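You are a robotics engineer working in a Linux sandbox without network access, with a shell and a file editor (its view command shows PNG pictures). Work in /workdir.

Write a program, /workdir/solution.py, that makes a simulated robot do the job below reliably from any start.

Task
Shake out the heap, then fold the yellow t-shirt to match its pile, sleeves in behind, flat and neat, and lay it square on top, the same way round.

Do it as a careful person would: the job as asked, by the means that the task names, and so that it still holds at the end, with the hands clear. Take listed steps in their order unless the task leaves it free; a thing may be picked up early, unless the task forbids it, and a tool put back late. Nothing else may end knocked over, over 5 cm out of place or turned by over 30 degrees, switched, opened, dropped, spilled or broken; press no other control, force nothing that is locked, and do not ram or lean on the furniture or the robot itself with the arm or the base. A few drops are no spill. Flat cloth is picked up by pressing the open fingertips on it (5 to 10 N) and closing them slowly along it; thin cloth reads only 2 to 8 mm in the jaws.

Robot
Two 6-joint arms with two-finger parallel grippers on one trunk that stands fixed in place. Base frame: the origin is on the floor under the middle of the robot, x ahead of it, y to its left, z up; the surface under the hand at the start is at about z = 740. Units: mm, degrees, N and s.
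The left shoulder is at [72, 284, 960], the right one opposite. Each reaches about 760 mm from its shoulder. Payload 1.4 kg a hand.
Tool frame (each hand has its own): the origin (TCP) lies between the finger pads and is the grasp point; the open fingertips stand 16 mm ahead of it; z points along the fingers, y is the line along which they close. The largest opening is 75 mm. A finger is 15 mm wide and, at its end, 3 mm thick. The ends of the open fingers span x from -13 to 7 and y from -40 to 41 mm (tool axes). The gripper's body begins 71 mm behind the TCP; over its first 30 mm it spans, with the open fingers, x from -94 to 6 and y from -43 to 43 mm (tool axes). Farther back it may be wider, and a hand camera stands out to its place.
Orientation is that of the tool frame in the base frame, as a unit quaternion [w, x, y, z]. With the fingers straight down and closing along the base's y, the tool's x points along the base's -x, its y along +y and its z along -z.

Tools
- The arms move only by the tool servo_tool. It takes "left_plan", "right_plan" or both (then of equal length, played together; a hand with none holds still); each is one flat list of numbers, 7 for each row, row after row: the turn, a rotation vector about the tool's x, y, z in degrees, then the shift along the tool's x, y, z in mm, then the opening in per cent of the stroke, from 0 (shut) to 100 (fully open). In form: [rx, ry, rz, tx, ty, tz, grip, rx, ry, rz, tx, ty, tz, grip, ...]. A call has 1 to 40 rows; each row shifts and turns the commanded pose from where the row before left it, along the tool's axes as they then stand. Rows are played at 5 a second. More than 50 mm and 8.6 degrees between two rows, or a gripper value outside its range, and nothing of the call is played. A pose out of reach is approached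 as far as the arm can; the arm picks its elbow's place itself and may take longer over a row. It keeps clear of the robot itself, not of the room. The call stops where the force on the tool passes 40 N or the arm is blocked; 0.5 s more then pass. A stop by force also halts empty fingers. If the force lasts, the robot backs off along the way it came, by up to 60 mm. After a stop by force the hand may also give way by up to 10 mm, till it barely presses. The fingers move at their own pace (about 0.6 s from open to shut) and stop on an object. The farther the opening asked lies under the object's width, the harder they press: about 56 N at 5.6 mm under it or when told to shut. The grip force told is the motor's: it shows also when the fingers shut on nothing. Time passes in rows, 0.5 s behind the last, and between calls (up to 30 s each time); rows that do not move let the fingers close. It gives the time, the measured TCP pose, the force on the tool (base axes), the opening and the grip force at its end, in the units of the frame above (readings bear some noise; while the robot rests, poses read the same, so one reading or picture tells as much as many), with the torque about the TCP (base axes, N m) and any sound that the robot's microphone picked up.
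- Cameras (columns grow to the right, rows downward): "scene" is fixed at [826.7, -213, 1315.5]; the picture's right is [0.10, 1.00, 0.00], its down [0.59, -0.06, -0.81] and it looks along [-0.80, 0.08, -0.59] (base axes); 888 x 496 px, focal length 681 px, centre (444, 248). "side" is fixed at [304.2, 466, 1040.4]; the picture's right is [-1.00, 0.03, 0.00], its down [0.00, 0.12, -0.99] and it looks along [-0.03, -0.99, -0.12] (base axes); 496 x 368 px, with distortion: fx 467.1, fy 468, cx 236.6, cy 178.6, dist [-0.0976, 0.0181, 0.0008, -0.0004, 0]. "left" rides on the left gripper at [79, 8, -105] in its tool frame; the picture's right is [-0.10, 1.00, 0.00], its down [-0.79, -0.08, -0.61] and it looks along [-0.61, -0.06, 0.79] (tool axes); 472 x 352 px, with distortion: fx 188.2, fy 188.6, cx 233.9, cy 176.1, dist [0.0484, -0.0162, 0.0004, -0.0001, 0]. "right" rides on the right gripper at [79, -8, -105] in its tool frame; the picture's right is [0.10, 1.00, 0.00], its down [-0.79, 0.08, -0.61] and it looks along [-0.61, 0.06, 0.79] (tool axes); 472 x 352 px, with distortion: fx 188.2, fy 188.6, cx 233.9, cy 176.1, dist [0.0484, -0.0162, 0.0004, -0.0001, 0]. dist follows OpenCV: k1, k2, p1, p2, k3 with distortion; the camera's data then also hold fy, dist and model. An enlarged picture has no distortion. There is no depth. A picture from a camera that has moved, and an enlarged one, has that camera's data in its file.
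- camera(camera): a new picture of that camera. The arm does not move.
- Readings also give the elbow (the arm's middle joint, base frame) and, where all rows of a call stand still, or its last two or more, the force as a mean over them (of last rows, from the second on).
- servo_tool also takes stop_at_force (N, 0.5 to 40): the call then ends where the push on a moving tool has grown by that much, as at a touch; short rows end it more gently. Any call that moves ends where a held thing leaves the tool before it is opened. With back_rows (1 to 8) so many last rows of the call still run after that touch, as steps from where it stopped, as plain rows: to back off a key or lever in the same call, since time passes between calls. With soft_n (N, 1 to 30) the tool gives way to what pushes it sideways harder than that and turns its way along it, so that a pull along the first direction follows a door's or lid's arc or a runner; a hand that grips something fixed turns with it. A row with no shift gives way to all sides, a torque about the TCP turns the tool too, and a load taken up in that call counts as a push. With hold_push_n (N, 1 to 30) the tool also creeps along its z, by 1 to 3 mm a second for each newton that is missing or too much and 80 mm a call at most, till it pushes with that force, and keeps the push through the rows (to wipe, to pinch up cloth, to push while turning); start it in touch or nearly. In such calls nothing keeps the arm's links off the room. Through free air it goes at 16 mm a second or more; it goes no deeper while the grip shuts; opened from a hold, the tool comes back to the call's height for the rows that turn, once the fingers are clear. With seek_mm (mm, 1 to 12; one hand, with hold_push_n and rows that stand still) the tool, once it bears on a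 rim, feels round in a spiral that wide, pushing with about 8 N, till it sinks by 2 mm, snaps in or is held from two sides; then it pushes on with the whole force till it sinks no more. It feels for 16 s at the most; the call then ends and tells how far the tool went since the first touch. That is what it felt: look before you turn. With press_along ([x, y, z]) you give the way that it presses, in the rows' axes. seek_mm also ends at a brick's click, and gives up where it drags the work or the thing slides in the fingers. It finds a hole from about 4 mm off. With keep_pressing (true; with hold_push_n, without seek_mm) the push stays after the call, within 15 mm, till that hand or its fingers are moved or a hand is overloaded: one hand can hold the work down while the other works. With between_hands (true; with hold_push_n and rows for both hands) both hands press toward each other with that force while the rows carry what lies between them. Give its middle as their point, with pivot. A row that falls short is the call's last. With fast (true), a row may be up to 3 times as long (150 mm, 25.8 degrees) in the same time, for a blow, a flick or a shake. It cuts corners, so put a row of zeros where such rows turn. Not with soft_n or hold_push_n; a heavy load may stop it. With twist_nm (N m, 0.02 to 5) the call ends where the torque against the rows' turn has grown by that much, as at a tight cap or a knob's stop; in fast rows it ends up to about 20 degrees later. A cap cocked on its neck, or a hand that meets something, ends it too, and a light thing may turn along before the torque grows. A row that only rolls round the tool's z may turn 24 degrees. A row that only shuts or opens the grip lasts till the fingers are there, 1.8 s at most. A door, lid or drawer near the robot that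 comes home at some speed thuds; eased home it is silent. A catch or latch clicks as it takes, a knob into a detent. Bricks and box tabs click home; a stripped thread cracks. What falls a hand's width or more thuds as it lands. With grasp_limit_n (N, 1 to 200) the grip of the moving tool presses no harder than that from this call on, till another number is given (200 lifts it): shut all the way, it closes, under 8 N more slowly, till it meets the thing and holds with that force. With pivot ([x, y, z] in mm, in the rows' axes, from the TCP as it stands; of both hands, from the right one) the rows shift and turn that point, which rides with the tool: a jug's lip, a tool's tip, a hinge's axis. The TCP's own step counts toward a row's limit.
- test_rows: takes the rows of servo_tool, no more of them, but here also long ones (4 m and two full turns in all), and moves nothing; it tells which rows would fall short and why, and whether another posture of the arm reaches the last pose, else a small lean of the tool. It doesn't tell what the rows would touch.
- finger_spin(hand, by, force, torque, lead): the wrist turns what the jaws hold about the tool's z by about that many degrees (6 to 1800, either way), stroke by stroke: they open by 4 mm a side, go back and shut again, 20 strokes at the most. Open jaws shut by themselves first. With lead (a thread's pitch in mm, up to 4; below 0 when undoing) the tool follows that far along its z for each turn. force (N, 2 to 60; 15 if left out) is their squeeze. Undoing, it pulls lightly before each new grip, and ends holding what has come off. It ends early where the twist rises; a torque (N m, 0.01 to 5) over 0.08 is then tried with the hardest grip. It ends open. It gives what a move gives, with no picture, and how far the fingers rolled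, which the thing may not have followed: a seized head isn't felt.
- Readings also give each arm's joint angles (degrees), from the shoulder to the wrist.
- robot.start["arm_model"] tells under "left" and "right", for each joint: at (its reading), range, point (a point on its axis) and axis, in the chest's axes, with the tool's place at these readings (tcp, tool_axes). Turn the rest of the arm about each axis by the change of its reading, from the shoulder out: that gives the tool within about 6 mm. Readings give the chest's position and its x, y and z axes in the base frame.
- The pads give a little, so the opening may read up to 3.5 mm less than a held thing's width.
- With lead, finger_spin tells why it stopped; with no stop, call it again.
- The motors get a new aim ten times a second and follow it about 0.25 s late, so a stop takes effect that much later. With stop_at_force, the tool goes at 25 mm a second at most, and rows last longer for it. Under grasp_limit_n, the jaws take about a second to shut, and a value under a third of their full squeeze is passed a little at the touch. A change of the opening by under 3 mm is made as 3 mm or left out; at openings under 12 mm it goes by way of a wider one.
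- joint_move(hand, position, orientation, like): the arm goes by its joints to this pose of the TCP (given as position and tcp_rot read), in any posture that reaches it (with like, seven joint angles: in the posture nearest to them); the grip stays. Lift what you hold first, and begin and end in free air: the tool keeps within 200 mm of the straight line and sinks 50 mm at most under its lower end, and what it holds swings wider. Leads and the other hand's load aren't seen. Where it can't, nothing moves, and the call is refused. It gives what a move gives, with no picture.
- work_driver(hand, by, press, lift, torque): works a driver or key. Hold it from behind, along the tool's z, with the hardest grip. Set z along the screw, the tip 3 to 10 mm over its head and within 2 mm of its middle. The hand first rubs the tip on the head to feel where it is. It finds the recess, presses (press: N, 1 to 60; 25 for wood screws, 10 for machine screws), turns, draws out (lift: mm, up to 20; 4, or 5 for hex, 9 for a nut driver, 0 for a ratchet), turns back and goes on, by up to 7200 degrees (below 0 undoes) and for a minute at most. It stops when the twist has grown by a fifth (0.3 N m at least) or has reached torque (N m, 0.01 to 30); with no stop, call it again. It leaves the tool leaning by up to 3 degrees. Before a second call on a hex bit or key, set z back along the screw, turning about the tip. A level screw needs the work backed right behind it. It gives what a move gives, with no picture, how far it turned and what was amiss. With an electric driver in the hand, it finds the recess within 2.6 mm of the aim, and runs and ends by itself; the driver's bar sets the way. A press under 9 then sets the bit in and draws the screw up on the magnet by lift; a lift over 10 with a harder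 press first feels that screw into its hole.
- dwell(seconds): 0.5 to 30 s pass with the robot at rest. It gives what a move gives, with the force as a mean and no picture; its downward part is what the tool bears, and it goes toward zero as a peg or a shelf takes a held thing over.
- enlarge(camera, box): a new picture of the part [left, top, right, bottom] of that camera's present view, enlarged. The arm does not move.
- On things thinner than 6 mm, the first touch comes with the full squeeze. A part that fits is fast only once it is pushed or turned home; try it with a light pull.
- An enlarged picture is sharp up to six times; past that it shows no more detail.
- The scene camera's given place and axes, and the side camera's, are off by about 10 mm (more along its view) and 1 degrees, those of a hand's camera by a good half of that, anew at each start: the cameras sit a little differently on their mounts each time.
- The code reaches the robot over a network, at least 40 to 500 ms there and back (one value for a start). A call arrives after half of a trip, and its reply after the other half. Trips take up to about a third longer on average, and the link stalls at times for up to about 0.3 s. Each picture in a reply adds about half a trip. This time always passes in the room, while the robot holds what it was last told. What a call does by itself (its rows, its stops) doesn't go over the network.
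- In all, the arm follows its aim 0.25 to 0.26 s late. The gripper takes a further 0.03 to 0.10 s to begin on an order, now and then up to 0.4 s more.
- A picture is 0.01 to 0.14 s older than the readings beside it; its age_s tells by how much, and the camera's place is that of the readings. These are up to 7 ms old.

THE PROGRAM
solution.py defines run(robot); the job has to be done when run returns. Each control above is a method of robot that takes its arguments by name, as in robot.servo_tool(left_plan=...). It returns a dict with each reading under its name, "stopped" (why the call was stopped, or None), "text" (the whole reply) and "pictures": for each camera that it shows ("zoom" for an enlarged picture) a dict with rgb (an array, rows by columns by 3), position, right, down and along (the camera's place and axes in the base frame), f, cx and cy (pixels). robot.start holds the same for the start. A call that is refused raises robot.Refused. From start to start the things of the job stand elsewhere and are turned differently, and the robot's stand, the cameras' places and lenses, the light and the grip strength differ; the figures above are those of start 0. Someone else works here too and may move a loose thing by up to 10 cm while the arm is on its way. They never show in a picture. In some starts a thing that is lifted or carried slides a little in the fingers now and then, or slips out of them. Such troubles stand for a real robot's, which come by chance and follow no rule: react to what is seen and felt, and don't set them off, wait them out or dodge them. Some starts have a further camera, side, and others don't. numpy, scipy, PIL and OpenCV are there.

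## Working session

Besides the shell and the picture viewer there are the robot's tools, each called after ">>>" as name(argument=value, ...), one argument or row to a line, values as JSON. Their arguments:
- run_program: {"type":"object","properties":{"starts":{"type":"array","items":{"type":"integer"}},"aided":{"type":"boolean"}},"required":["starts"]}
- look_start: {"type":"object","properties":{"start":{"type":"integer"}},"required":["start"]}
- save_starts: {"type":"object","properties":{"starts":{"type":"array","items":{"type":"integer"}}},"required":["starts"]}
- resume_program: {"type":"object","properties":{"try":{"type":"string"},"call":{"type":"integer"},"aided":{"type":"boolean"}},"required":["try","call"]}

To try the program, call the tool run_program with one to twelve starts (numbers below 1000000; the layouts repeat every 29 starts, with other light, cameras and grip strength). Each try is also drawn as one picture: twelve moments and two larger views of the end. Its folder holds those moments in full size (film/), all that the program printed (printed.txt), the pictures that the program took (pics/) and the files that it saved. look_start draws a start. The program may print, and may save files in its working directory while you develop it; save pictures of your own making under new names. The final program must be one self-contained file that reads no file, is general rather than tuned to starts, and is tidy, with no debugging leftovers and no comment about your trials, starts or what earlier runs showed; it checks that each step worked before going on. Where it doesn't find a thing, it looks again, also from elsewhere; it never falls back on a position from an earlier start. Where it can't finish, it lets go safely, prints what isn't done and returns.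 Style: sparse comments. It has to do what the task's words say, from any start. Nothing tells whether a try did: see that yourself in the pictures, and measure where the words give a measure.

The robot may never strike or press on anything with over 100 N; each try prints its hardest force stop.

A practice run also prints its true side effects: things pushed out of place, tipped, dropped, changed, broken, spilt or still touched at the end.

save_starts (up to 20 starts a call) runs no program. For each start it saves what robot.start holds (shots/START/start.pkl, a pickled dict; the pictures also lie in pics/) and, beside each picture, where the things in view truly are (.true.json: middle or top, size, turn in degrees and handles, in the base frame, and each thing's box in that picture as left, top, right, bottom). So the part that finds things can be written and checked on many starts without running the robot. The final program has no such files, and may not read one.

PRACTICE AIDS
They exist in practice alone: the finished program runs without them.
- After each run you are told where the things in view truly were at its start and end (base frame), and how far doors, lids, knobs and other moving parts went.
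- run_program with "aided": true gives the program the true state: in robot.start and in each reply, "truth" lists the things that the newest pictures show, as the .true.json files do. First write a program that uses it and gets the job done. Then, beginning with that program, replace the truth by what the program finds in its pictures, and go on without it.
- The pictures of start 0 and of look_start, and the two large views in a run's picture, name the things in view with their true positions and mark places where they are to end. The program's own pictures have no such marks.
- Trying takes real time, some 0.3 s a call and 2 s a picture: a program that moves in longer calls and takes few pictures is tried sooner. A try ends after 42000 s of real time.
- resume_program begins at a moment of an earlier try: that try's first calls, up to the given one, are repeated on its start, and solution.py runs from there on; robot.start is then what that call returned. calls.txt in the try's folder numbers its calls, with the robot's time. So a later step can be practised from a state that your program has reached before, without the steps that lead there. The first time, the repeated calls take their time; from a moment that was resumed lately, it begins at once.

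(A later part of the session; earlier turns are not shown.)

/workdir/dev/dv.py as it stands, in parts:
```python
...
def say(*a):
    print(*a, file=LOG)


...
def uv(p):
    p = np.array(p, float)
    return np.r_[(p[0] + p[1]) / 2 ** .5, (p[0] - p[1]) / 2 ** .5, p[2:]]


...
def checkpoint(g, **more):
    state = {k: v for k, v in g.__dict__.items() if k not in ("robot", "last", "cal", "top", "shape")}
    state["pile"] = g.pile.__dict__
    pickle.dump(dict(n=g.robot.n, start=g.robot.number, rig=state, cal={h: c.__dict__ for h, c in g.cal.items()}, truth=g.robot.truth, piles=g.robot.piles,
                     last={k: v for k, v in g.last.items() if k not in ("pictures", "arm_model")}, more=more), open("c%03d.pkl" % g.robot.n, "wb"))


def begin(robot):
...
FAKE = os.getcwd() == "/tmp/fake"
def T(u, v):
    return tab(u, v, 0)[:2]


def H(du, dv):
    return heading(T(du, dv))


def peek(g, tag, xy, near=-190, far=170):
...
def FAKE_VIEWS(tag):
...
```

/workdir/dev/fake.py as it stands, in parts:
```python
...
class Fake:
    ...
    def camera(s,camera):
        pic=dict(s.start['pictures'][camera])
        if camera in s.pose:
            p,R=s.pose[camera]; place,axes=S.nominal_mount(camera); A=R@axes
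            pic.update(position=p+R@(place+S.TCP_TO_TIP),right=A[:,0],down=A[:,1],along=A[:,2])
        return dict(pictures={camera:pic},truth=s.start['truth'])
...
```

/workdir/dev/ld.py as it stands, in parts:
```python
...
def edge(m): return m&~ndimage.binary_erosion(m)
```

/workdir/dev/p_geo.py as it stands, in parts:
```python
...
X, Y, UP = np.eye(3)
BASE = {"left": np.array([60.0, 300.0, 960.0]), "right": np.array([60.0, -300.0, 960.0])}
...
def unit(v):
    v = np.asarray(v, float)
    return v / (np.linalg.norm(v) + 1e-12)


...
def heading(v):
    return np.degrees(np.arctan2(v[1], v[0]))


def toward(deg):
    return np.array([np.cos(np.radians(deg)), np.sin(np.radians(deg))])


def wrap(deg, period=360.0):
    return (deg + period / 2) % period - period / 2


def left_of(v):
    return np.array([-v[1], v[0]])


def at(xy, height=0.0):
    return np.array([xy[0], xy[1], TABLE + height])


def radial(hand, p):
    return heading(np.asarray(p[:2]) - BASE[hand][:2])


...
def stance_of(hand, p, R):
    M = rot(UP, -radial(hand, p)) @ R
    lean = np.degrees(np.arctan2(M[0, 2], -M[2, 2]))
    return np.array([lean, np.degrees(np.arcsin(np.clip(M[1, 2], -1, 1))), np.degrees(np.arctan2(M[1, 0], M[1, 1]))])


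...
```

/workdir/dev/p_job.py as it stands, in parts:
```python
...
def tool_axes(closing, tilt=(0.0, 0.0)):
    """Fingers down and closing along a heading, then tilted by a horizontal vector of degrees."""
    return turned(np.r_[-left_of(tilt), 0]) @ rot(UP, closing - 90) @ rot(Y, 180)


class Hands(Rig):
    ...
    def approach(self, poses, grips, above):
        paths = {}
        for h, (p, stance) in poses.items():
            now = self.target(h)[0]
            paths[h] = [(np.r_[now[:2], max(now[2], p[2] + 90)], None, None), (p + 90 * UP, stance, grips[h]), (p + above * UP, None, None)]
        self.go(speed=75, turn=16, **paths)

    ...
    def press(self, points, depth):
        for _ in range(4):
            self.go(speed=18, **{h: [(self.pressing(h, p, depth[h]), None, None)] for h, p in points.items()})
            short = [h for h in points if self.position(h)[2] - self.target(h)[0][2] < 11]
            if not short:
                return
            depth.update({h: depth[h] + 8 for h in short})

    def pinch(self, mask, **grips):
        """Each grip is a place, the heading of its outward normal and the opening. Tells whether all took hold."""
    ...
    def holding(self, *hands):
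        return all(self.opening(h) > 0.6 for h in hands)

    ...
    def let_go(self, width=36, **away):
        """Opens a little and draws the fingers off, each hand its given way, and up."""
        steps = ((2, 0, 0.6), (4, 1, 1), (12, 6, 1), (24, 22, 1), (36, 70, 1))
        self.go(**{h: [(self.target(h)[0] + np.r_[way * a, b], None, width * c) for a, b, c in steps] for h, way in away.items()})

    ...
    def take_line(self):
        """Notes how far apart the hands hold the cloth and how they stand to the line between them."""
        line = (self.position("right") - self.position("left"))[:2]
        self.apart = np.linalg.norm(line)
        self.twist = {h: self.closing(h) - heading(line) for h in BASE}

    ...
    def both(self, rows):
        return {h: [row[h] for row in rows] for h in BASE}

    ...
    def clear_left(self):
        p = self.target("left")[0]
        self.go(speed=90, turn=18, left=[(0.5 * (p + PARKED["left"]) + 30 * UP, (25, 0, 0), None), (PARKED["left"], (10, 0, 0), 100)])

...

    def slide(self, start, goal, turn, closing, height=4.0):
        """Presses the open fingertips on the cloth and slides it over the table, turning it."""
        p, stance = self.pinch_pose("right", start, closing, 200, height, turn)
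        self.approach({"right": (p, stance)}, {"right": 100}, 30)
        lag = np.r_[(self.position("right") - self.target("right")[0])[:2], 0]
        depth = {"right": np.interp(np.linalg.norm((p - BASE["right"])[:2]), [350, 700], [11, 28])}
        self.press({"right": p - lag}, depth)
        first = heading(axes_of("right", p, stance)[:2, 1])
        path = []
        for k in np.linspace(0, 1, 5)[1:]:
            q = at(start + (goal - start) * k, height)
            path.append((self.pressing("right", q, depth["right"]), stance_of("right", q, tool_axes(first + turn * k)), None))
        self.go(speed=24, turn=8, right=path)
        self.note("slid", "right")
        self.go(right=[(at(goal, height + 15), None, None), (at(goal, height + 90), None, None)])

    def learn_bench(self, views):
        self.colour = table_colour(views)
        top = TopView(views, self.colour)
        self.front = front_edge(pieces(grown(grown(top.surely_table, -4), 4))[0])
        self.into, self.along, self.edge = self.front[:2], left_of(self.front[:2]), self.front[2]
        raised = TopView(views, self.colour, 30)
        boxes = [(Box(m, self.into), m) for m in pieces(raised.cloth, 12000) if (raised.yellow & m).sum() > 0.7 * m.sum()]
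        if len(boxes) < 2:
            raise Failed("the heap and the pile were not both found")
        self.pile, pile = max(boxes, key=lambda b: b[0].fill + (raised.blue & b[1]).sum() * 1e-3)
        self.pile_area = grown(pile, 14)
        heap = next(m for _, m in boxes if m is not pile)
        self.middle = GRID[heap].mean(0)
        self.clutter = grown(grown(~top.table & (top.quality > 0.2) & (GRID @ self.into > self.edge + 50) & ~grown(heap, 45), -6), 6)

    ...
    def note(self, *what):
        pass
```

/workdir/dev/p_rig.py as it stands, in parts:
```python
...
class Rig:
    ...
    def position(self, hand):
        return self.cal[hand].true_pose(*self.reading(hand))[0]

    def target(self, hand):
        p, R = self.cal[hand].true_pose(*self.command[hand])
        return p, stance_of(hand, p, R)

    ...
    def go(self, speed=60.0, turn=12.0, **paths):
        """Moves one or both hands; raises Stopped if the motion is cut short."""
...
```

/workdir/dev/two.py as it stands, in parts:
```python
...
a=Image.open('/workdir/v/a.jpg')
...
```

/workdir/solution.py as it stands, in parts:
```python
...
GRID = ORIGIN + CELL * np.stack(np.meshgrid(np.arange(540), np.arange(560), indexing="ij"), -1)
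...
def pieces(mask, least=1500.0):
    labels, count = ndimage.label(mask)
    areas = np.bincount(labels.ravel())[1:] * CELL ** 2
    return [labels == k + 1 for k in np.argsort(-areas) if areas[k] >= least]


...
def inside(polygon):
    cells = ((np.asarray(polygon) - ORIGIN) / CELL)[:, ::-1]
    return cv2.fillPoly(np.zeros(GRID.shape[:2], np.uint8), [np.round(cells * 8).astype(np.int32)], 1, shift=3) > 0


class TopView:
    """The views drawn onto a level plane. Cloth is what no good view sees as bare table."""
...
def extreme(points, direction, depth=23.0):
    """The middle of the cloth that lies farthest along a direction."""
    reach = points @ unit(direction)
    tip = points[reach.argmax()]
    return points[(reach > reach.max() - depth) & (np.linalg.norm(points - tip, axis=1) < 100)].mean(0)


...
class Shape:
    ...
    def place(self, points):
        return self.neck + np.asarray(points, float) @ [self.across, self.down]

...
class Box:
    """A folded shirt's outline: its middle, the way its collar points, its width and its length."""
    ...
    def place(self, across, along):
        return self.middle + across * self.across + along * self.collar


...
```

```bash
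cd /workdir/dev; cat dv.py mk.py; cat e24.py e25.py e26.py e28.py
```

```text
# ================================================================ dev only
import pickle, time, base64, zlib, os
np.set_printoptions(precision=0, suppress=True, linewidth=200)
LATER = 0
LOG = open("log.txt", "w", buffering=1)
T0 = time.time()


def say(*a):
    print(*a, file=LOG)


def tab(u, v, z):
    return np.array([(u + v) / 2 ** .5, (u - v) / 2 ** .5, z])


def uv(p):
    p = np.array(p, float)
    return np.r_[(p[0] + p[1]) / 2 ** .5, (p[0] - p[1]) / 2 ** .5, p[2:]]


STAND = {s: (0, 0) for s in range(29)}
for ss, d in [((6, 16, 26, 27), (0, 50)), ((1, 8, 28), (50, 0)), ((2, 10), (-50, 50)), ((5,), (-50, 100)), ((19, 21), (-100, 50))]:
    for s in ss:
        STAND[s] = d


class Proxy:
    def __init__(self, robot, count=0):
        self.r, self.n, self.start, self.Refused = robot, count, robot.start, robot.Refused
        self.t = robot.start["time"]
        self.truth = {}
        self.piles = None
        self.both = []
        self.take(robot.start)

    def take(self, r):
        piles = [t for t in r.get("truth", []) if "folded" in t["name"]]
        if piles:
            self.piles = max(piles, key=lambda t: t["centre"][2])
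            self.both = piles
        for t in r.get("truth", []):
            self.truth[t["name"]] = t

    @property
    def shirt(self):
        return self.truth.get("yellow t-shirt")

    def __getattr__(self, name):
        f = getattr(self.r, name)

        def call(**kw):
            t0 = time.time()
            r = f(**kw)
            self.n += 1
            self.take(r)
            if "time" in r:
                self.t = r["time"]
            for l in r.get("text", "").split("\n"):
                if "out of reach" in l or "leant" in l:
                    say("   !! call", self.n, l[:170])
            if r.get("stopped"):
                say("   !! call", self.n, name, "stopped:", r["stopped"])
            return r
        return call


def show(g, tag, *hands):
    for h in hands or ["right"]:
        say("%-8s #%d t=%.1f %s" % (tag, g.robot.n, g.robot.t, h[0]), "uv", uv(g.position(h)), "err", uv(g.reading(h)[0] - g.command[h][0]),
            "F", uv(g.force(h)), "open", g.opening(h), "st", g.target(h)[1])


def show_truth(g, tag):
    t = g.robot.shirt
    if t:
        say("==", tag, "#%d" % g.robot.n, "t=%.0f" % g.robot.t, "top", t.get("top_z"), "open", t.get("lies_open"))


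def dump(g, tag, views, **more):
    pickle.dump(dict(views=[v.__dict__ for v in views], truth=g.robot.truth, pile=g.robot.piles, cal={h: c.__dict__ for h, c in g.cal.items()}, **more),
                open("v%03d_%s.pkl" % (g.robot.n, tag), "wb"))


def checkpoint(g, **more):
    state = {k: v for k, v in g.__dict__.items() if k not in ("robot", "last", "cal", "top", "shape")}
    state["pile"] = g.pile.__dict__
    pickle.dump(dict(n=g.robot.n, start=g.robot.number, rig=state, cal={h: c.__dict__ for h, c in g.cal.items()}, truth=g.robot.truth, piles=g.robot.piles,
                     last={k: v for k, v in g.last.items() if k not in ("pictures", "arm_model")}, more=more), open("c%03d.pkl" % g.robot.n, "wb"))


def begin(robot):
    if RESUME is None:
        p = Proxy(robot)
        p.number = which(robot)
        return Hands(p), {}
    c = pickle.loads(zlib.decompress(base64.b64decode(RESUME)))
    p = Proxy(robot, c["n"])
    p.number = c["start"]
    p.truth = {**c["truth"], **p.truth}
    p.piles = p.piles or c["piles"]
    p.start = c["last"]
    g = Hands(p)
    g.__dict__.update(c["rig"])
    g.pile = Box.__new__(Box)
    g.pile.__dict__.update(c["rig"]["pile"])
    for h in g.cal:
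        g.cal[h].__dict__.update(c["cal"][h])
    if LATER and not FAKE:
        p.n, g.last = LATER, robot.start
        g.command = {h: g.reading(h) for h in BASE}
        g.grip = {h: 0.0 if g.opening(h) < 12 else min(100.0, g.opening(h) / 0.75) for h in BASE}
    if g.front is None:
        g.front = np.r_[T(0, 1), 350 + STAND[p.number][1]]
        g.colour = {0: (-.23, .105), 1: (-.255, .107), 3: (-.282, .105), 5: (-.223, .133), 19: (-.26, .141)}[p.number]
    return g, c["more"]


def which(robot):
    table = {0: [270.4, -22.9, 985.1, 264.1, -293.0, 982.9], 1: [272.0, -12.9, 985.1, 293.8, -356.4, 983.1], 2: [269.3, -33.0, 985.1, 318.3, -431.6, 983.5], 3: [302.5, 302.1, 981.9, 263.9, -291.6, 982.4], 4: [271.3, -16.7, 985.3, 262.5, -293.9, 982.7], 5: [305.7, 297.9, 982.8, 280.9, -393.2, 983.1], 6: [269.6, -38.9, 985.6, 261.9, -296.2, 983.0], 7: [272.3, -7.2, 985.1, 242.2, -308.6, 1024.0], 8: [271.4, 11.7, 984.9, 280.1, -277.0, 1032.7], 9: [271.4, 1.0, 985.1, 264.3, -290.9, 982.4], 10: [270.7, -20.7, 985.3, 301.9, -360.0, 983.1], 11: [302.8, 299.7, 982.5, 289.8, -335.6, 983.4], 12: [270.1, -32.7, 985.9, 332.1, -344.9, 984.2], 13: [305.6, 301.1, 982.8, 261.7, -361.6, 982.5], 14: [271.6, -1.0, 984.9, 238.6, -362.8, 982.5], 15: [269.9, -14.0, 984.9, 268.6, -288.4, 1009.7], 16: [271.8, -19.9, 985.8, 253.1, -300.3, 1007.7], 17: [271.5, -20.0, 985.6, 266.0, -383.9, 982.8], 18: [272.0, -2.7, 985.1, 249.2, -304.0, 982.5], 19: [274.4, -46.9, 985.1, 323.9, -392.4, 983.3], 20: [271.8, -31.2, 985.5, 328.2, -380.2, 983.2], 21: [305.8, 297.9, 983.9, 331.4, -370.6, 983.3], 22: [271.6, -0.5, 984.9, 245.4, -373.8, 982.6], 23: [269.1, -39.0, 985.7, 280.1, -357.4, 982.8], 24: [272.4, -19.5, 985.5, 270.3, -323.3, 982.4], 25: [305.5, 300.0, 982.4, 279.1, -435.8, 982.9], 26: [270.7, -21.7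, 986.0, 247.5, -304.4, 982.6], 27: [270.0, -33.1, 985.9, 244.1, -372.9, 1005.3], 28: [273.0, -19.0, 985.2, 301.4, -407.8, 983.2]}
    key = np.array(robot.start["left_position"] + robot.start["right_position"])
    return min(table, key=lambda s: np.linalg.norm(key - table[s]))


FAKE = os.getcwd() == "/tmp/fake"


def T(u, v):
    return tab(u, v, 0)[:2]


def H(du, dv):
    return heading(T(du, dv))


def peek(g, tag, xy, near=-190, far=170):
    views = g.survey(xy, near, far)
    dump(g, tag, views)
    show_truth(g, tag)
    if FAKE:
        views = FAKE_VIEWS(tag)
    g.see_shirt(views)
    checkpoint(g)
    return views


def note(g, tag, *what):
    if what and all(isinstance(w, str) and w in BASE for w in what):
        show(g, tag, *what)
    else:
        say("   ", tag, *[np.round(w, 2) if isinstance(w, (float, np.floating)) else w for w in what])


Hands.note = note
if FAKE:
    misplacement = lambda *a: (np.zeros(2), 1.0)


def shirt_of(views, near, height=4.0):
    if FAKE:
        return np.zeros(GRID.shape[:2], bool)
    top = TopView(views, table_colour(views), height)
    return min(pieces(top.cloth, 8000), key=lambda m: np.linalg.norm(GRID[m].mean(0) - near))


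def show_pile(g):
    say("   PILE", [(uv(t["centre"]).round().tolist(), t["yaw"], t["tilt"]) for t in g.robot.both])


def box_of(views, near, collar, height=8.0):
    """centre, collar direction, width, length"""
    if FAKE:
        return near, collar, 180, 200
    pts = outline(shirt_of(views, near, height)).astype(np.float32)
    c, _, a = cv2.minAreaRect(pts)
    d = toward(heading(collar) + wrap(a - heading(collar), 90))
    out = np.array(c), d, np.ptp(pts @ left_of(d)), np.ptp(pts @ d)
    say("   box", uv(out[0]), uv(d * 100), np.array(out[2:]))
    return out


def FAKE_VIEWS(tag):
    import sys
    sys.path.insert(0, "/workdir/dev")
    import ld, json
    table = json.load(open("/workdir/dev/fakeviews.json"))
    return ld.load("/workdir/runs/" + table.get(tag, table["default"]))["views"]


import sys,base64,zlib
import pickle
def patched(f):
    c=pickle.load(open(f,'rb')); X=pickle.load(open('/workdir/dev/newcal.pkl','rb'))
    if 'height' in c['cal']['right'] or 'touches' in c['cal']['right'] or c['cal']['right']['x'][12]>.2:
        for h in c['cal']: c['cal'][h]={'hand':h,'gripper':c['cal'][h]['gripper'],'x':X[c['start']][h]}
    if 'front' not in c['rig']:
        import numpy as np
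        c['rig']['front']=None
        c['rig']['command']={h:(p+R@np.array([-3,0,16.]),R) for h,(p,R) in c['rig']['command'].items()}
    if 'clutter' not in c['rig']:
        import ld
        g=ld.Hands.__new__(ld.Hands); g.learn_bench(ld.load('/workdir/runs/010_start%d/v043_cal.pkl'%c['start'])['views'])
        c['rig'].update(g.__dict__); c['rig']['pile']=g.pile.__dict__
    return pickle.dumps(c)
# mk.py experiment.py [checkpoint.pkl]
parts=[open('/workdir/dev/'+f).read() for f in ('p_geo.py','p_rig.py','p_see.py','p_job.py','dv.py') if __import__('os').path.exists('/workdir/dev/'+f)]
res='RESUME = None\n' if len(sys.argv)<3 or sys.argv[2]=='-' else 'RESUME = "%s"\n'%base64.b64encode(zlib.compress(patched(sys.argv[2]))).decode()
extra=''.join(a+'\n' for a in sys.argv[3:])
open('/workdir/solution.py','w').write(''.join(parts)+'\n'+res+extra+open('/workdir/dev/'+sys.argv[1]).read())
compile(open('/workdir/solution.py').read(),'s','exec')


def run(robot):
    g, _ = begin(robot)
    peek(g, "heap", g.middle, -100, 100)
    d = g.into - g.along
    if g.pinch_both(g.corner(-d), g.corner(d), d):
        g.shake_and_lay(170, 3, 50)
    peek(g, "lay1", T(60, 560))
    a, b = g.along - g.into, g.along + g.into
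    if g.pinch_both(g.corner(a), g.corner(b), b):
        g.shake_and_lay(165, 12, 20)
    peek(g, "lay2", T(90, 570))


def run(robot):
    g, _ = begin(robot)
    peek(g, "flat", g.middle)
    shape = fit_shirt(g.mask, None)
    far = np.sign(shape.across @ g.into)
    g.fold_side(shape, far)
    peek(g, "flat1", g.middle) if not FAKE else None
    g.fold_side(shape, -far)
    peek(g, "strip", g.middle)


def run(robot):
    g, _ = begin(robot)
    peek(g, "strip", g.middle, -170, 120)
    strip = Box(g.mask, g.along)
    say(uv(strip.middle), strip.size, heading(strip.collar))
    g.fold_in_half(strip)
    peek(g, "half", strip.middle + 100 * strip.collar, -100, 100)


def edge_axes(collar, finger, lean, dip):
    """Fingers leaning along the fold edge, closing across it; dip turns them toward the collar."""
    R = tool_axes(heading(left_of(finger)), finger * lean)
    return turned(np.r_[-left_of(collar), 0] * dip) @ R


def run(robot):
    g, _ = begin(robot)
    views = g.survey(g.pile.middle, -60, 100)
    dump(g, "pile", views)
    views = peek(g, "half", g.middle, -120, 100)
    if FAKE:
        views = FAKE_VIEWS("half")
    top = TopView(views, g.colour, 14)
    mask = min(pieces(top.cloth, 8000), key=lambda m: np.linalg.norm(GRID[m].mean(0) - g.middle))
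    pack = Box(mask, g.along)
    say("pack", uv(pack.middle), pack.size, heading(pack.collar))
    finger = -left_of(pack.collar)
    xy = pack.place(0, -pack.size[1] / 2 + 6)
    R = edge_axes(pack.collar, finger, 50, 15)
    p = at(xy, 11)
    g.approach({"right": (p, stance_of("right", p, R))}, {"right": 54}, 40)
    p = g.aim("right", p, mask, 14)
    depth = {"right": 12}
    g.press({"right": p}, depth)
    show(g, "pressed")
    inward = np.r_[pack.collar * 14, 0]
    g.go(right=[(g.pressing("right", p + inward * k, depth["right"] * (1 - 0.5 * k) + s), None, 54 * max(0, 1 - 1.2 * k)) for k, s in ((0.35, 0), (0.7, 2), (1, 0), (1, 3))])
    show(g, "shut")
    path = [(at(xy + pack.collar * a, h), 0) for a, h in ((25, 45), (70, 130), (130, 200), (165, 260))]
    g.go(speed=35, right=[(q, stance_of("right", q, edge_axes(pack.collar, finger, 50, d)), None) for q, d in path])
    show(g, "hung")
    g.robot.camera(camera="scene")
    g.robot.camera(camera="right")
    checkpoint(g)
    middle, collar = T(250, 600), g.into
    finger = left_of(collar)
    row = lambda a, h, dip: (lambda q: (q, stance_of("right", q, edge_axes(collar, finger, 55, dip)), None))(at(middle + collar * a, h))
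    g.go(speed=30, turn=8, right=[row(115, 225, 0)])
    g.go(right=[(None, None, None, 4)])
    show(g, "over")
    say("want", uv(middle + collar * 115))
    g.go(speed=25, right=[row(105, 160, 0), row(30, 85, 5), row(-50, 28, 20), row(-82, 14, 30)])
    show(g, "laid")
    say("want", uv(middle - collar * 82))
    checkpoint(g)
    g.let_go(right=-collar)
    peek(g, "flipped", middle, -120, 100)
```

```bash
cd /workdir; ls runs | tail -8; cat runs/028_start3/log.txt; cat runs/027_start3/log.txt; ls runs/028_start3 runs/028_start3/pics; cat dev/fake.py dev/pics.py dev/mo.py dev/two.py; cat dev/fakeviews.json
```

```text
021_start0
022_start0
023_start0
024_start3
025_start3
026_start3
027_start3
028_start3
== half #163 t=193 top 778.0 open 0.3
pack [213. 579.] [197. 188.] 45.0
    aim right [-0.  2.] 0.98 [8. 4. 9.]
pressed  #167 t=197.4 r uv [123. 577. 749.] err [ 5.  2. 17.] F [-3. -8. 11.] open 40.7 st [ 45. -23.  39.]
shut     #168 t=198.8 r uv [135. 581. 748.] err [ 3.  6. 10.] F [-2. -2.  3.] open 3.3 st [ 45. -23.  39.]
hung     #169 t=201.5 r uv [ 289.  579. 1000.] err [-1.  0.  0.] F [2. 2. 0.] open 3.3 st [ 38. -39.  42.]
over     #173 t=207.0 r uv [249. 716. 966.] err [-1.  0.  0.] F [-0. -2. -0.] open 3.3 st [ 47.  37. -32.]
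want [250. 715.]
laid     #174 t=210.4 r uv [252. 522. 760.] err [2. 3. 6.] F [ 0. -0.  0.] open 3.3 st [ 58.  11. -42.]
want [250. 518.]
== flipped #180 t=216 top 802.0 open 0.26
== strip #142 t=169 top 773.0 open 0.59
[ 95. 553.] [202. 381.] 36.86989974975586
    aim left [ -2. -18.] 0.92 [ 2. -4.  4.]
    aim right [ 4. -0.] 0.96 [1. 0. 1.]
pressed  #146 t=173.6 l uv [-74. 462. 755.] err [-4. 16. 33.] F [0. 1. 2.] open 36.3 st [52. -3.  2.]
pressed  #146 t=173.6 r uv [-97. 618. 746.] err [ 0.  0. 16.] F [-1. -1.  8.] open 35.9 st [  0.  -0. -26.]
pinched  #147 t=175.2 l uv [-68. 465. 760.] err [-7. -2.  2.] F [ 0. -0.  1.] open 3.3 st [53. -3.  2.]
pinched  #147 t=175.2 r uv [-86. 609. 749.] err [-1.  2. -3.] F [-0.  2. -0.] open 3.7 st [  0.  -0. -26.]
halved   #148 t=179.0 l uv [272. 519. 771.] err [-3.  6. 13.] F [ 0. -1. -0.] open 3.0 st [45.  0. 20.]
halved   #148 t=179.0 r uv [257. 661. 770.] err [ 2.  3. 11.] F [-0.  0.  0.] open 3.7 st [23. -0.  7.]
== half #155 t=187 top 778.0 open 0.3
runs/028_start3:
c163.pkl
c171.pkl
c174.pkl
c180.pkl
calls.txt
film
film.png
log.txt
pics
printed.txt
solution.py
v159_pile.pkl
v163_half.pkl
v180_flipped.pkl

runs/028_start3/pics:
187_right.json
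187_right.png
189_right.json
189_right.png
191_right.json
191_right.png
193_right.json
193_right.png
195_right.json
195_right.png
197_right.json
197_right.png
203_scene.json
203_scene.png
204_right.json
204_right.png
212_right.json
212_right.png
214_right.json
214_right.png
# kinematic dry run of solution.py: catches coding errors and unreachable rows
import sys,pickle,os,numpy as np,importlib.util,glob,json
os.makedirs('/tmp/fake',exist_ok=True); os.chdir('/tmp/fake')
spec=importlib.util.spec_from_file_location('sol','/workdir/solution.py'); S=importlib.util.module_from_spec(spec); spec.loader.exec_module(S)
from scipy.spatial.transform import Rotation as Rot
class Refused(Exception): pass
class Fake:
    Refused=Refused
    def __init__(s,n):
        s.start=pickle.load(open('/workdir/shots/%d/start.pkl'%n,'rb'))
        th={}
        for f in glob.glob('/workdir/shots/%d/pics/*.true.json'%n):
            for t in json.load(open(f))['things']: th[t['name']+str(t['centre'])]=t
        s.start['truth']=list(th.values())
        if S.RESUME:
            import base64,zlib
            c=pickle.loads(zlib.decompress(base64.b64decode(S.RESUME))); s.start.update(c['last']); s.start['truth']=list(c['truth'].values())
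        s.t=s.start['time']; s.pose={}; s.grip={}
        for h in('left','right'):
            w,x,y,z=s.start[h+'_tcp_rot']; s.pose[h]=(np.array(s.start[h+'_position'],float),Rot.from_quat([x,y,z,w]).as_matrix()); s.grip[h]=100
    def reply(s):
        r=dict(time=s.t,stopped=None,text='',truth=s.start['truth'])
        for h,(p,R) in s.pose.items():
            r[h+'_position']=list(p); r[h+'_tcp_rot']=list(np.roll(Rot.from_matrix(R).as_quat(),1)); r[h+'_ft_force']=[0,0,max(0,756-p[2])]; r[h+'_opening']=max(3,s.grip[h]*.75)
        return r
    def servo_tool(s,fast=False,**kw):
        for h in s.pose:
            if h+'_plan' in kw:
                rows=np.array(kw[h+'_plan']).reshape(-1,7); assert len(rows)<=40
                p,R=s.pose[h]
                for r in rows:
                    assert np.linalg.norm(r[:3])<(25.8 if fast else 8.6) and np.linalg.norm(r[3:6])<(150 if fast else 50) and 0<=r[6]<=100,r
                    p=p+R@r[3:6]; R=R@Rot.from_rotvec(np.radians(r[:3])).as_matrix()
                    if S.slack(h,p+R@S.TCP_TO_TIP,R)<-2: print('unreachable',h,p,S.inverse(h,p,R))
                s.pose[h]=p,R; s.grip[h]=r[6]
        s.t+=len(rows)*.2+.6
        return s.reply()
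    def test_rows(s,**kw): return dict(text='every row is in reach')
    def dwell(s,seconds): s.t+=seconds; return s.reply()
    def camera(s,camera):
        pic=dict(s.start['pictures'][camera])
        if camera in s.pose:
            p,R=s.pose[camera]; place,axes=S.nominal_mount(camera); A=R@axes
            pic.update(position=p+R@(place+S.TCP_TO_TIP),right=A[:,0],down=A[:,1],along=A[:,2])
        return dict(pictures={camera:pic},truth=s.start['truth'])
    def enlarge(s,camera,box):
        r=s.camera(camera); return dict(pictures={'zoom':r['pictures'][camera]})
S.calibrate=lambda c,v:0.0
for n in sys.argv[1:]:
    f=Fake(int(n)); S.run(f); print('start',n,'time',f.t)
import sys,glob,cv2
from vis import sheet
fs=sorted(glob.glob('/workdir/runs/%s/pics/*.png'%sys.argv[1]))
idx=eval(sys.argv[2]); fs=[fs[i] for i in idx]
ims=[cv2.imread(f)[...,::-1].copy() for f in fs]
for f,i in zip(fs,ims): cv2.putText(i,f.split('/')[-1],(3,14),0,.5,(255,0,0))
sheet(ims,int(sys.argv[3]),'a')
from ld import *
# mo.py 'glob,glob' cols scale [u0 u1 v0 v1]
fs=[f for p in sys.argv[1].split(',') for f in sorted(glob.glob('/workdir/runs/'+p+'*.pkl'))]
kw=dict(zip(('u0','u1','v0','v1'),map(int,sys.argv[4:])))
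sheet([drawn(f,s=float(sys.argv[3]),**kw) for f in fs],int(sys.argv[2]),'a')
import sys,glob
from PIL import Image
a=Image.open('/workdir/v/a.jpg')
fs=sorted(glob.glob('/workdir/runs/%s/pics/*.png'%sys.argv[1]))
ims=[a]
for k in sys.argv[2:]:
    im=Image.open([f for f in fs if k in f][0] if not k.lstrip('-').isdigit() else fs[int(k)]).convert('RGB'); ims.append(im.resize((im.width*a.height//im.height,a.height)))
o=Image.new('RGB',(sum(i.width for i in ims),a.height)); x=0
for i in ims: o.paste(i,(x,0)); x+=i.width
o.save('/workdir/v/a.jpg')
{"heap":"010_start3/v043_cal.pkl","flat":"024_start3/v095_lay2.pkl","strip":"025_start3/v138_strip.pkl","half":"027_start3/v155_half.pkl","default":"022_start0/v151_laid.pkl"}
```

```bash
cd /workdir/dev; cat ld.py; python3 mo.py '028_start3/v163,028_start3/v180' 2 1.0 50 650 350 800; python3 two.py 028_start3 203_scene; python3 -c "
from PIL import Image; print(Image.open('/workdir/v/a.jpg').size)"
```

```text
import pickle,glob,os,sys
import numpy as np, cv2
from vis import sheet
src=''.join(open('/workdir/dev/'+f).read() for f in ('p_geo.py','p_rig.py','p_see.py','p_job.py') if os.path.exists('/workdir/dev/'+f))
exec(compile(src,'lib','exec'))
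np.set_printoptions(precision=1,suppress=True,linewidth=200)
def tab(u,v,z=740): return np.array([(u+v)/2**.5,(u-v)/2**.5,z])
def uv(p):
    p=np.array(p,float); return np.r_[(p[0]+p[1])/2**.5,(p[0]-p[1])/2**.5,p[2:]]
def load(f):
    d=pickle.load(open(f,'rb'))
    cal={}
    for h,c in d['cal'].items():
        cal[h]=Calibration(h); cal[h].__dict__.update(c)
    V=[]
    old=cal['right'].x[12]>.2
    if old:
        X=pickle.load(open('/workdir/dev/newcal.pkl','rb'))[int(f.split('start')[1].split('/')[0])]
        for h in cal: cal[h].x=X[h]
    for x in d['views']:
        v=View.__new__(View); v.__dict__.update(x); V.append(v)
        if old: cal[v.hand].correct(v)
        if not hasattr(v,'clear'):
            v.clear=~ndimage.binary_dilation(cal[v.hand].gripper,iterations=5); v.clear[:2] = v.clear[:, :2] = v.clear[:, -2:] = False
    d['views']=V; d['cal']=cal
    return d
def tmosaic(views,u0=-250,u1=620,v0=280,v1=980,s=1.5,z=743):
    # table frame picture: u to the left, v upward (as the robot sees it)
    Vv,U=np.meshgrid(np.arange(v1,v0,-s),np.arange(u1,u0,-s),indexing='ij')
    P=np.stack([(U+Vv)/2**.5,(U-Vv)/2**.5,U*0+z],-1)
    out=np.zeros(U.shape+(3,),np.float32); W=np.zeros(U.shape,np.float32)
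    for v in views:
        px=v.project(P).astype(np.float32)
        im=cv2.remap(v.rgb,px[...,0],px[...,1],cv2.INTER_LINEAR).astype(np.float32)
        ok=cv2.remap(v.clear.astype(np.uint8),px[...,0],px[...,1],cv2.INTER_NEAREST)>0
        d=P-v.p; r=np.linalg.norm(d,axis=-1)
        w=ok*((-d[...,2]/r)**2*400/r*(v.K[0,0]/188)**.3)**20
        out+=im*w[...,None]; W+=w
    im=(out/np.maximum(W,1e-30)[...,None]).astype(np.uint8)
    def pt(p):
        q=uv(p); return int((u1-q[0])/s),int((v1-q[1])/s)
    for u in range(int(np.ceil(u0/100))*100,u1,100):
        c=int((u1-u)/s); im[::6,c:c+1]=(255,255,255); cv2.putText(im,str(u),(c,im.shape[0]-3),0,.4,(255,0,0))
    for v in range(int(np.ceil(v0/100))*100,v1,100):
        r=int((v1-v)/s); im[r:r+1,::6]=(255,255,255); cv2.putText(im,str(v),(0,r),0,.4,(255,0,0))
    return im,pt
def drawn(f,truth=True,**kw):
    d=load(f); im,pt=tmosaic(d['views'],**kw)
    t=d['truth'].get('yellow t-shirt')
    if truth and t and 'own_corners' in t:
        for k,c in enumerate(t['own_corners']+[t['neck']]): cv2.circle(im,pt(c),3,[(255,0,0),(255,0,0),(0,0,255),(0,0,255),(255,0,255)][k],-1)
    cv2.putText(im,f.split('runs/')[-1][:-4],(3,14),0,.5,(255,0,0),1)
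    return im

def uvview(img,u0=-250,u1=620,v0=280,v1=980,s=1.5):
    Vv,U=np.meshgrid(np.arange(v1,v0,-s),np.arange(u1,u0,-s),indexing='ij')
    P=(np.stack([(U+Vv)/2**.5,(U-Vv)/2**.5],-1)-ORIGIN)/CELL
    im=cv2.remap(np.clip(img,0,255).astype(np.uint8),P[...,1].astype(np.float32),P[...,0].astype(np.float32),cv2.INTER_LINEAR)
    def pt(p):
        q=uv(p); return int((u1-q[0])/s),int((v1-q[1])/s)
    return im,pt
def edge(m): return m&~ndimage.binary_erosion(m)
(2005, 450)
```

View /workdir/v/a.jpg

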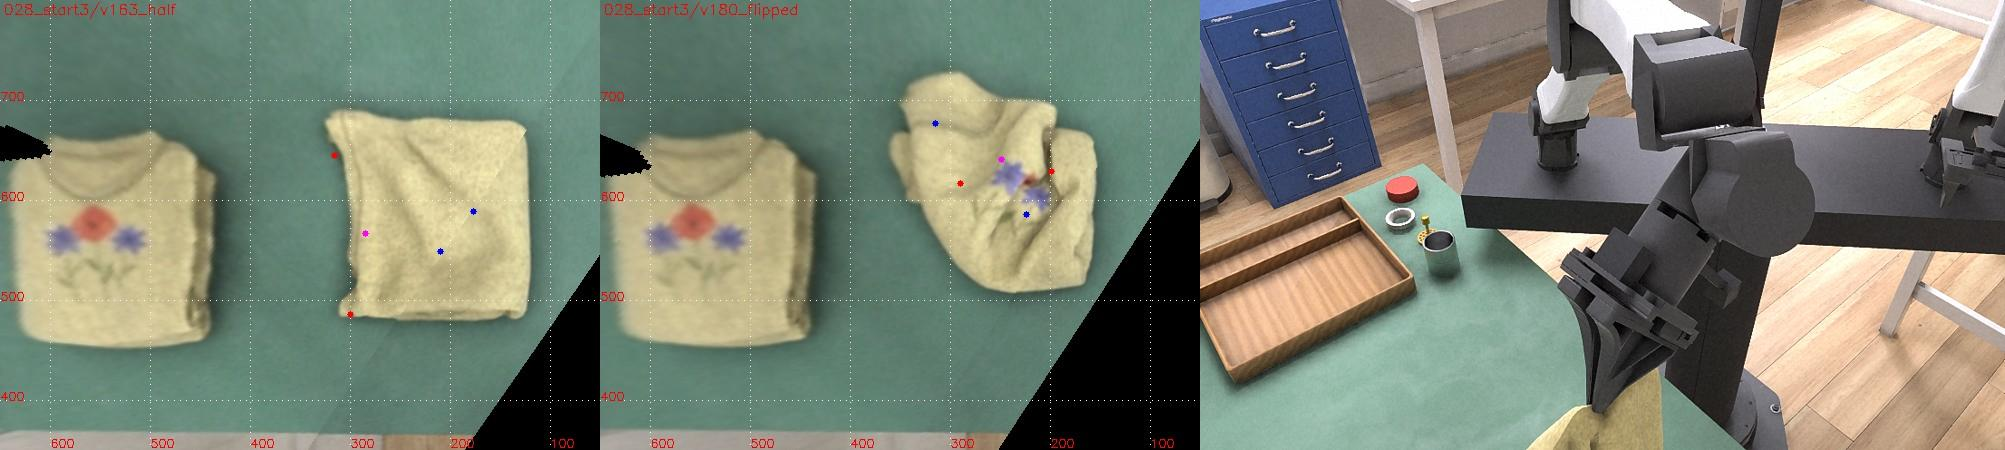

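```bash
cd /workdir/dev; python3 - <<'E'
s=open('p_job.py').read()
s=s.replace('''    def slide(self, start''','''    def edge_held(self, middle, ahead, height, dip=0.0, flipped=0.0):
        """Both hands holding an edge square to ahead, their fingers slanted toward each other."""
        row = {}
        for h, side in zip(BASE, (1, -1)):
            out, twist = side * left_of(ahead), wrap(self.twist[h] - 90, 180)
            p = at(middle + out * self.apart / 2, height)
            R = tool_axes(heading(ahead) + self.twist[h] - 90 - 1.5 * twist * flipped, ahead * dip - out * 28)
            row[h] = (p, stance_of(h, p, R), None)
        return row

    def lift_by_fold(self, pack):
        ahead = -pack.collar
        out = {h: side * left_of(ahead) for h, side in zip(BASE, (1, -1))}
        if not self.pinch(self.mask, **{h: (extreme(self.cloth, ahead + out[h], 22), heading(ahead + 0.55 * out[h]), 46, 30) for h in BASE}):
            return False
        self.take_line()
        self.apart += 6
        middle, length = (self.position("left") + self.position("right"))[:2] / 2, pack.size[1]
        self.go(speed=35, **self.both([self.edge_held(middle - ahead * length * a, ahead, length * b, 0, a * 0.7)
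                                       for a, b in ((0.1, 0.3), (0.35, 0.65), (0.6, 1.0), (0.7, 1.4))]))
        self.note("lifted", *BASE)
        return self.holding(*BASE)

    def lay_on(self, goal, level, length):
        """Lets the hanging collar end meet the far edge of goal and lays the fold down on its near edge."""
        fold = goal.place(0, -goal.size[1] / 2 + 10)
        row = lambda a, b, dip, flipped: self.edge_held(fold + goal.collar * length * a, goal.collar, level + 12 + length * b, dip, flipped)
        self.go(speed=25, turn=8, **self.both([row(1, 1.1, 10, 0.5)]))
        self.go(**self.both([{h: (None, None, None, 3) for h in BASE}]))
        self.note("over", *BASE)
        self.go(speed=25, **self.both([row(0.97, 0.8, 10, 0.5), row(0.62, 0.48, 20, 0.7), row(0.2, 0.16, 35, 1), row(0, 0, 45, 1)]))
        self.note("laid", *BASE)
        self.let_go(**{h: unit(side * left_of(goal.collar) - 1.5 * goal.collar) for h, side in zip(BASE, (1, -1))})
        self.clear_left()

    def slide(self, start''')
open('p_job.py','w').write(s)
E
cat > e29.py <<'E'


def package(g, views, collar):
    top = TopView(views, g.colour, 12)
    mask = min(pieces(top.cloth, 8000), key=lambda m: np.linalg.norm(GRID[m].mean(0) - g.middle))
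    pack = Box(mask, collar)
    say("pack", uv(pack.middle), pack.size, heading(pack.collar))
    return pack


def run(robot):
    g, _ = begin(robot)
    views = peek(g, "half", g.middle, -120, 100)
    if FAKE:
        views = FAKE_VIEWS("half")
    pack = package(g, views, g.along)
    goal, collar = T(0, 500), toward(H(-1, -0.7))
    g.slide(pack.middle, goal, wrap(heading(collar) - heading(pack.collar)), heading(pack.collar), 10)
    g.middle = goal
    views = peek(g, "turned", goal, -120, 100)
    if FAKE:
        pack.middle, pack.collar, pack.across = goal, collar, left_of(collar)
        g.cloth = GRID[inside([pack.place(a, b) for a, b in ((95, 95), (95, -95), (-95, -95), (-95, 95))])]
    else:
        pack = package(g, views, collar)
    ok = g.lift_by_fold(pack)
    g.robot.camera(camera="scene")
    g.robot.camera(camera="right")
    g.robot.camera(camera="left")
    checkpoint(g)
    if ok:
        pack.middle, pack.collar = T(240, 540), toward(H(1, 0.8))
        pack.across = left_of(pack.collar)
        g.lay_on(pack, 0, pack.size[1])
        g.middle = pack.middle
        package(g, peek(g, "flipped", pack.middle, -120, 100), pack.collar)
E
python3 mk.py e29.py ../runs/027_start3/c155.pkl && python3 fake.py 3 && cat /tmp/fake/log.txt
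```

```text
start 3 time 233.4
== half #159 t=189 top 778.0 open 0.3
pack [215.5 578.4] [198.  190.7] 45.0
slid     #165 t=198.4 r uv [  7.5 497.9 703.4] err [ 7.2 -2.1  3.9] F [ 0.   0.  38.2] open 75.0 st [   0.   -0. -108.]
== turned #171 t=205 top 778.0 open 0.3
    aim left [0. 0.] 1.0 [ 8.   3.5 -1.9]
    aim right [0. 0.] 1.0 [2.6 5.5 4.1]
pressed  #178 t=210.6 l uv [122.5 461.  696.8] err [ 8.8  3.5 -2.1] F [ 0.   0.  56.6] open 46.0 st [44.   4.  -4.1]
pressed  #178 t=210.6 r uv [ 22.  618.3 708.5] err [ 6.3 -2.   4. ] F [ 0.   0.  32.9] open 46.0 st [  0.1  -0.  -88.5]
pinched  #179 t=212.4 l uv [ 96.3 476.8 755. ] err [ 8.2  3.2 -2.2] F [0. 0. 0.] open 3 st [44.   4.  -4.1]
pinched  #179 t=212.4 r uv [ 12.5 598.8 755.9] err [ 5.9 -2.1  3.9] F [0. 0. 0.] open 3 st [  0.2  -0.  -88.5]
lifted   #180 t=216.6 l uv [  -5.1  400.6 1003.4] err [ 5.7  2.2 -3.6] F [0. 0. 0.] open 3 st [48.7 -4.6  2. ]
lifted   #180 t=216.6 r uv [ -79.7  582.7 1020.8] err [ 3.4 -2.8  3.1] F [0. 0. 0.] open 3 st [  63.5   21.  -108. ]
over     #185 t=221.8 l uv [376.6 548.2 962.8] err [6.1 2.3 0.9] F [0. 0. 0.] open 3 st [ 64.2 -13.5  38.2]
over     #185 t=221.8 r uv [277.5 666.1 968.6] err [ 3.3 -0.1  6.7] F [0. 0. 0.] open 3 st [ 32.7  28.5 -84.5]
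laid     #186 t=225.0 l uv [229.8 429.9 751. ] err [ 8.3  3.2 -1.1] F [0.  0.  3.5] open 3 st [50.8 17.9 56.9]
laid     #186 t=225.0 r uv [131.7 545.6 757.4] err [ 6.4 -1.2  5.2] F [0. 0. 0.] open 3 st [ 46.3  29.4 -98.3]
== flipped #193 t=233 top 778.0 open 0.3
pack [ 75.7 526.1] [322.4 363.5] 45.0
```

```bash
cd /workdir/dev; python3 - <<'E'
s=open('p_job.py').read()
a=s.index('    def slide(self, start'); b=s.index('    def learn_bench')
s=s[:a]+'''    def slide(self, start, goal, turn, height=4.0):
        """Presses the open fingertips on the cloth and slides it over the table, turning it."""
        roll = turn - wrap(radial("right", goal) - radial("right", start))
        points = [(at(start + (goal - start) * k, height), (0, 0, roll * (0.5 - k))) for k in np.linspace(0, 1, 5)]
        self.approach({"right": points[0]}, {"right": 100}, 30)
        lag = np.r_[(self.position("right") - self.target("right")[0])[:2], 0]
        depth = {"right": 14.0}
        self.press({"right": points[0][0] - lag}, depth)
        self.note("pressed", "right")
        self.go(speed=24, turn=8, right=[(p - depth["right"] * UP, stance, None) for p, stance in points[1:]])
        self.note("slid", "right")
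        self.go(right=[(at(goal, height + 15), None, None), (at(goal, height + 90), None, None)])

'''+s[b:]
s=s.replace('''heading(ahead + 0.55 * out[h]), 46, 30) for h in BASE})''','''heading(ahead + 0.55 * out[h]), 46, 30, 0, turn)
                                        for h, turn in zip(BASE, (-45, 45))})''')
open('p_job.py','w').write(s)
s=open('e29.py').read()
s=s.replace(", heading(pack.collar), 10)",", 10)")
open('e29.py','w').write(s)
s=open('fake.py').read()
s=s.replace("r[h+'_position']=list(p);","r[h+'_position']=list(p+[0,0,max(0,742-(p+R@S.TCP_TO_TIP)[2])]);")
open('fake.py','w').write(s)
E
python3 mk.py e29.py ../runs/027_start3/c155.pkl && python3 fake.py 3 && cat /tmp/fake/log.txt; tail -3 ../runs/027_start3/calls.txt
```

```text
start 3 time 227.7999999999999
== half #159 t=189 top 778.0 open 0.3
pack [215.5 578.4] [198.  190.7] 45.0
pressed  #162 t=193.0 r uv [215.5 577.9 742. ] err [ 6.3 -0.5 14. ] F [0.  0.  5.9] open 75.0 st [ 0.1 -0.  80.1]
slid     #163 t=197.6 r uv [  7.2 497.9 742.8] err [ 6.9 -2.1 14.8] F [0. 0. 9.] open 75.0 st [  0.   -0.  -80.1]
== turned #169 t=203 top 778.0 open 0.3
    aim left [0. 0.] 1.0 [ 8.   3.5 -1.9]
    aim right [0. 0.] 1.0 [2.6 5.5 4.2]
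pressed  #173 t=206.8 l uv [120.1 470.5 749.5] err [ 8.6  3.4 26.6] F [ 0.   0.  32.6] open 46.0 st [43.9  4.  -4.1]
pressed  #173 t=206.8 r uv [ 21.7 618.3 742. ] err [ 6.  -2.  13.6] F [0.  0.  7.4] open 46.0 st [ 0.  -0.  91.5]
pinched  #174 t=208.4 l uv [ 96.3 476.8 755. ] err [ 8.2  3.2 -2.2] F [0. 0. 0.] open 3 st [43.9  4.  -4.1]
pinched  #174 t=208.4 r uv [ 12.4 598.9 756. ] err [ 5.9 -2.1  4. ] F [0. 0. 0.] open 3 st [ 0.1 -0.  91.5]
lifted   #175 t=211.4 l uv [  -5.1  400.6 1003.4] err [ 5.7  2.2 -3.6] F [0. 0. 0.] open 3 st [48.7 -4.6  2. ]
lifted   #175 t=211.4 r uv [ -95.3  521.7 1009.8] err [ 3.8 -2.9  2.9] F [0. 0. 0.] open 3 st [ 3.5 20.9 54. ]
over     #180 t=216.6 l uv [376.6 548.2 962.8] err [6.1 2.3 0.9] F [0. 0. 0.] open 3 st [ 64.2 -13.5  38.2]
over     #180 t=216.6 r uv [277.5 666.1 968.6] err [ 3.2 -0.   6.7] F [0. 0. 0.] open 3 st [35.7 28.5 95.5]
laid     #181 t=219.8 l uv [229.8 429.9 751. ] err [ 8.3  3.2 -1.1] F [0.  0.  3.5] open 3 st [50.8 17.9 56.9]
laid     #181 t=219.8 r uv [131.7 545.7 757.4] err [ 6.3 -1.1  5.2] F [0. 0. 0.] open 3 st [46.3 29.4 81.7]
== flipped #188 t=228 top 778.0 open 0.3
pack [ 75.7 526.1] [322.4 363.5] 45.0
153 185.5 s camera
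154 186.6 s servo_tool
155 186.7 s camera
```

>>> resume_program(
  try="027_start3",
  call=155,
  aided=true,
)

```text
start 3: the program crashed; ended at 204 s after 13 calls; force stops 0; side effects: none; picture: runs/029_start3/film.png
truly, at the start (base frame, mm): yellow t-shirt middle [398.0, -245.0, 773.0], its own corners (two of the hem, then the upper outer ends) [[473.0, -299.0, 750.0], [434.0, -225.0, 741.0], [389.0, -142.0, 745.0], [367.0, -335.0, 741.0]], the middle of its top edge [311.0, -214.0, 745.0], 21% lying open; steel pot middle [198.0, -467.0, 768.0], turned 135.0 degrees; door middle [475.0, 546.0, 999.0], turned to 0.0 degrees (shut 0.0, open 100.0); brass sieve middle [136.0, -508.0, 764.0], turned 135.0 degrees; door lever middle [679.0, 342.0, 1021.0], turned to -0.0 degrees (shut 0.0, open 40.0); splash ring middle [98.0, -567.0, 747.0], turned 135.0 degrees; washer lid middle [19.0, -589.0, 750.0], turned 135.0 degrees; wooden caddy middle [251.0, -675.0, 756.0], turned -135.0 degrees
truly, at the end (base frame, mm): yellow t-shirt middle [387.0, -339.0, 752.0], its own corners (two of the hem, then the upper outer ends) [[290.0, -232.0, 750.0], [270.0, -396.0, 748.0], [371.0, -351.0, 757.0], [411.0, -322.0, 758.0]], the middle of its top edge [300.0, -319.0, 742.0], 31% lying open; steel pot middle [198.0, -467.0, 768.0], turned 135.0 degrees; brass sieve middle [136.0, -508.0, 764.0], turned 135.0 degrees; door middle [475.0, 546.0, 999.0], turned to 0.0 degrees (shut 0.0, open 100.0); door lever middle [679.0, 342.0, 1021.0], turned to -0.0 degrees (shut 0.0, open 40.0); splash ring middle [98.0, -567.0, 747.0], turned 135.0 degrees; wooden caddy middle [251.0, -675.0, 756.0], turned -135.0 degrees
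truly, parts that move: door turns from 0 (shut) to 100 (open) degrees: 0 at the start, 0 to 0 on the way, 0 at the end; door lever turns from 0 (shut) to 40 (open) degrees: -0 at the start, -0 to -0 on the way, -0 at the end
Traceback (most recent call last):
  File "solution.py", line 1174, in run
    ok = g.lift_by_fold(pack)
  File "solution.py", line 888, in lift_by_fold
    if not self.pinch(self.mask, **{h: (extreme(self.cloth, ahead + out[h], 22), heading(ahead + 0.55 * out[h]), 46, 30, 0, turn)
           ~~~~~~~~~~^^^^^^^^^^^^^^^^^^^^^^^^^^^^^^^^^^^^^^^^^^^^^^^^^^^^^^^^^^^^^^^^^^^^^^^^^^^^^^^^^^^^^^^^^^^^^^^^^^^^^^^^^^^^
  File "solution.py", line 706, in pinch
    raise Failed("the cloth lies out of reach")
<run_path>.Failed: the cloth lies out of reach
```

```bash
cd /workdir/dev; cat ../runs/029_start3/log.txt; python3 mo.py '029_start3/v' 2 1.0 -250 400 330 800
```

```text
== half #159 t=189 top 778.0 open 0.3
pack [215. 578.] [198. 190.] 45.0
pressed  #161 t=193.4 r uv [217. 582. 749.] err [ 7.  2. 12.] F [1. 1. 4.] open 74.7 st [ 0. -0. 80.]
slid     #162 t=198.1 r uv [ 16. 513. 745.] err [16. 13.  8.] F [2. 1. 6.] open 74.7 st [  0.  -0. -80.]
== turned #168 t=204 top 777.0 open 0.31
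pack [ 36. 511.] [203. 193.] 168.69007110595703
```

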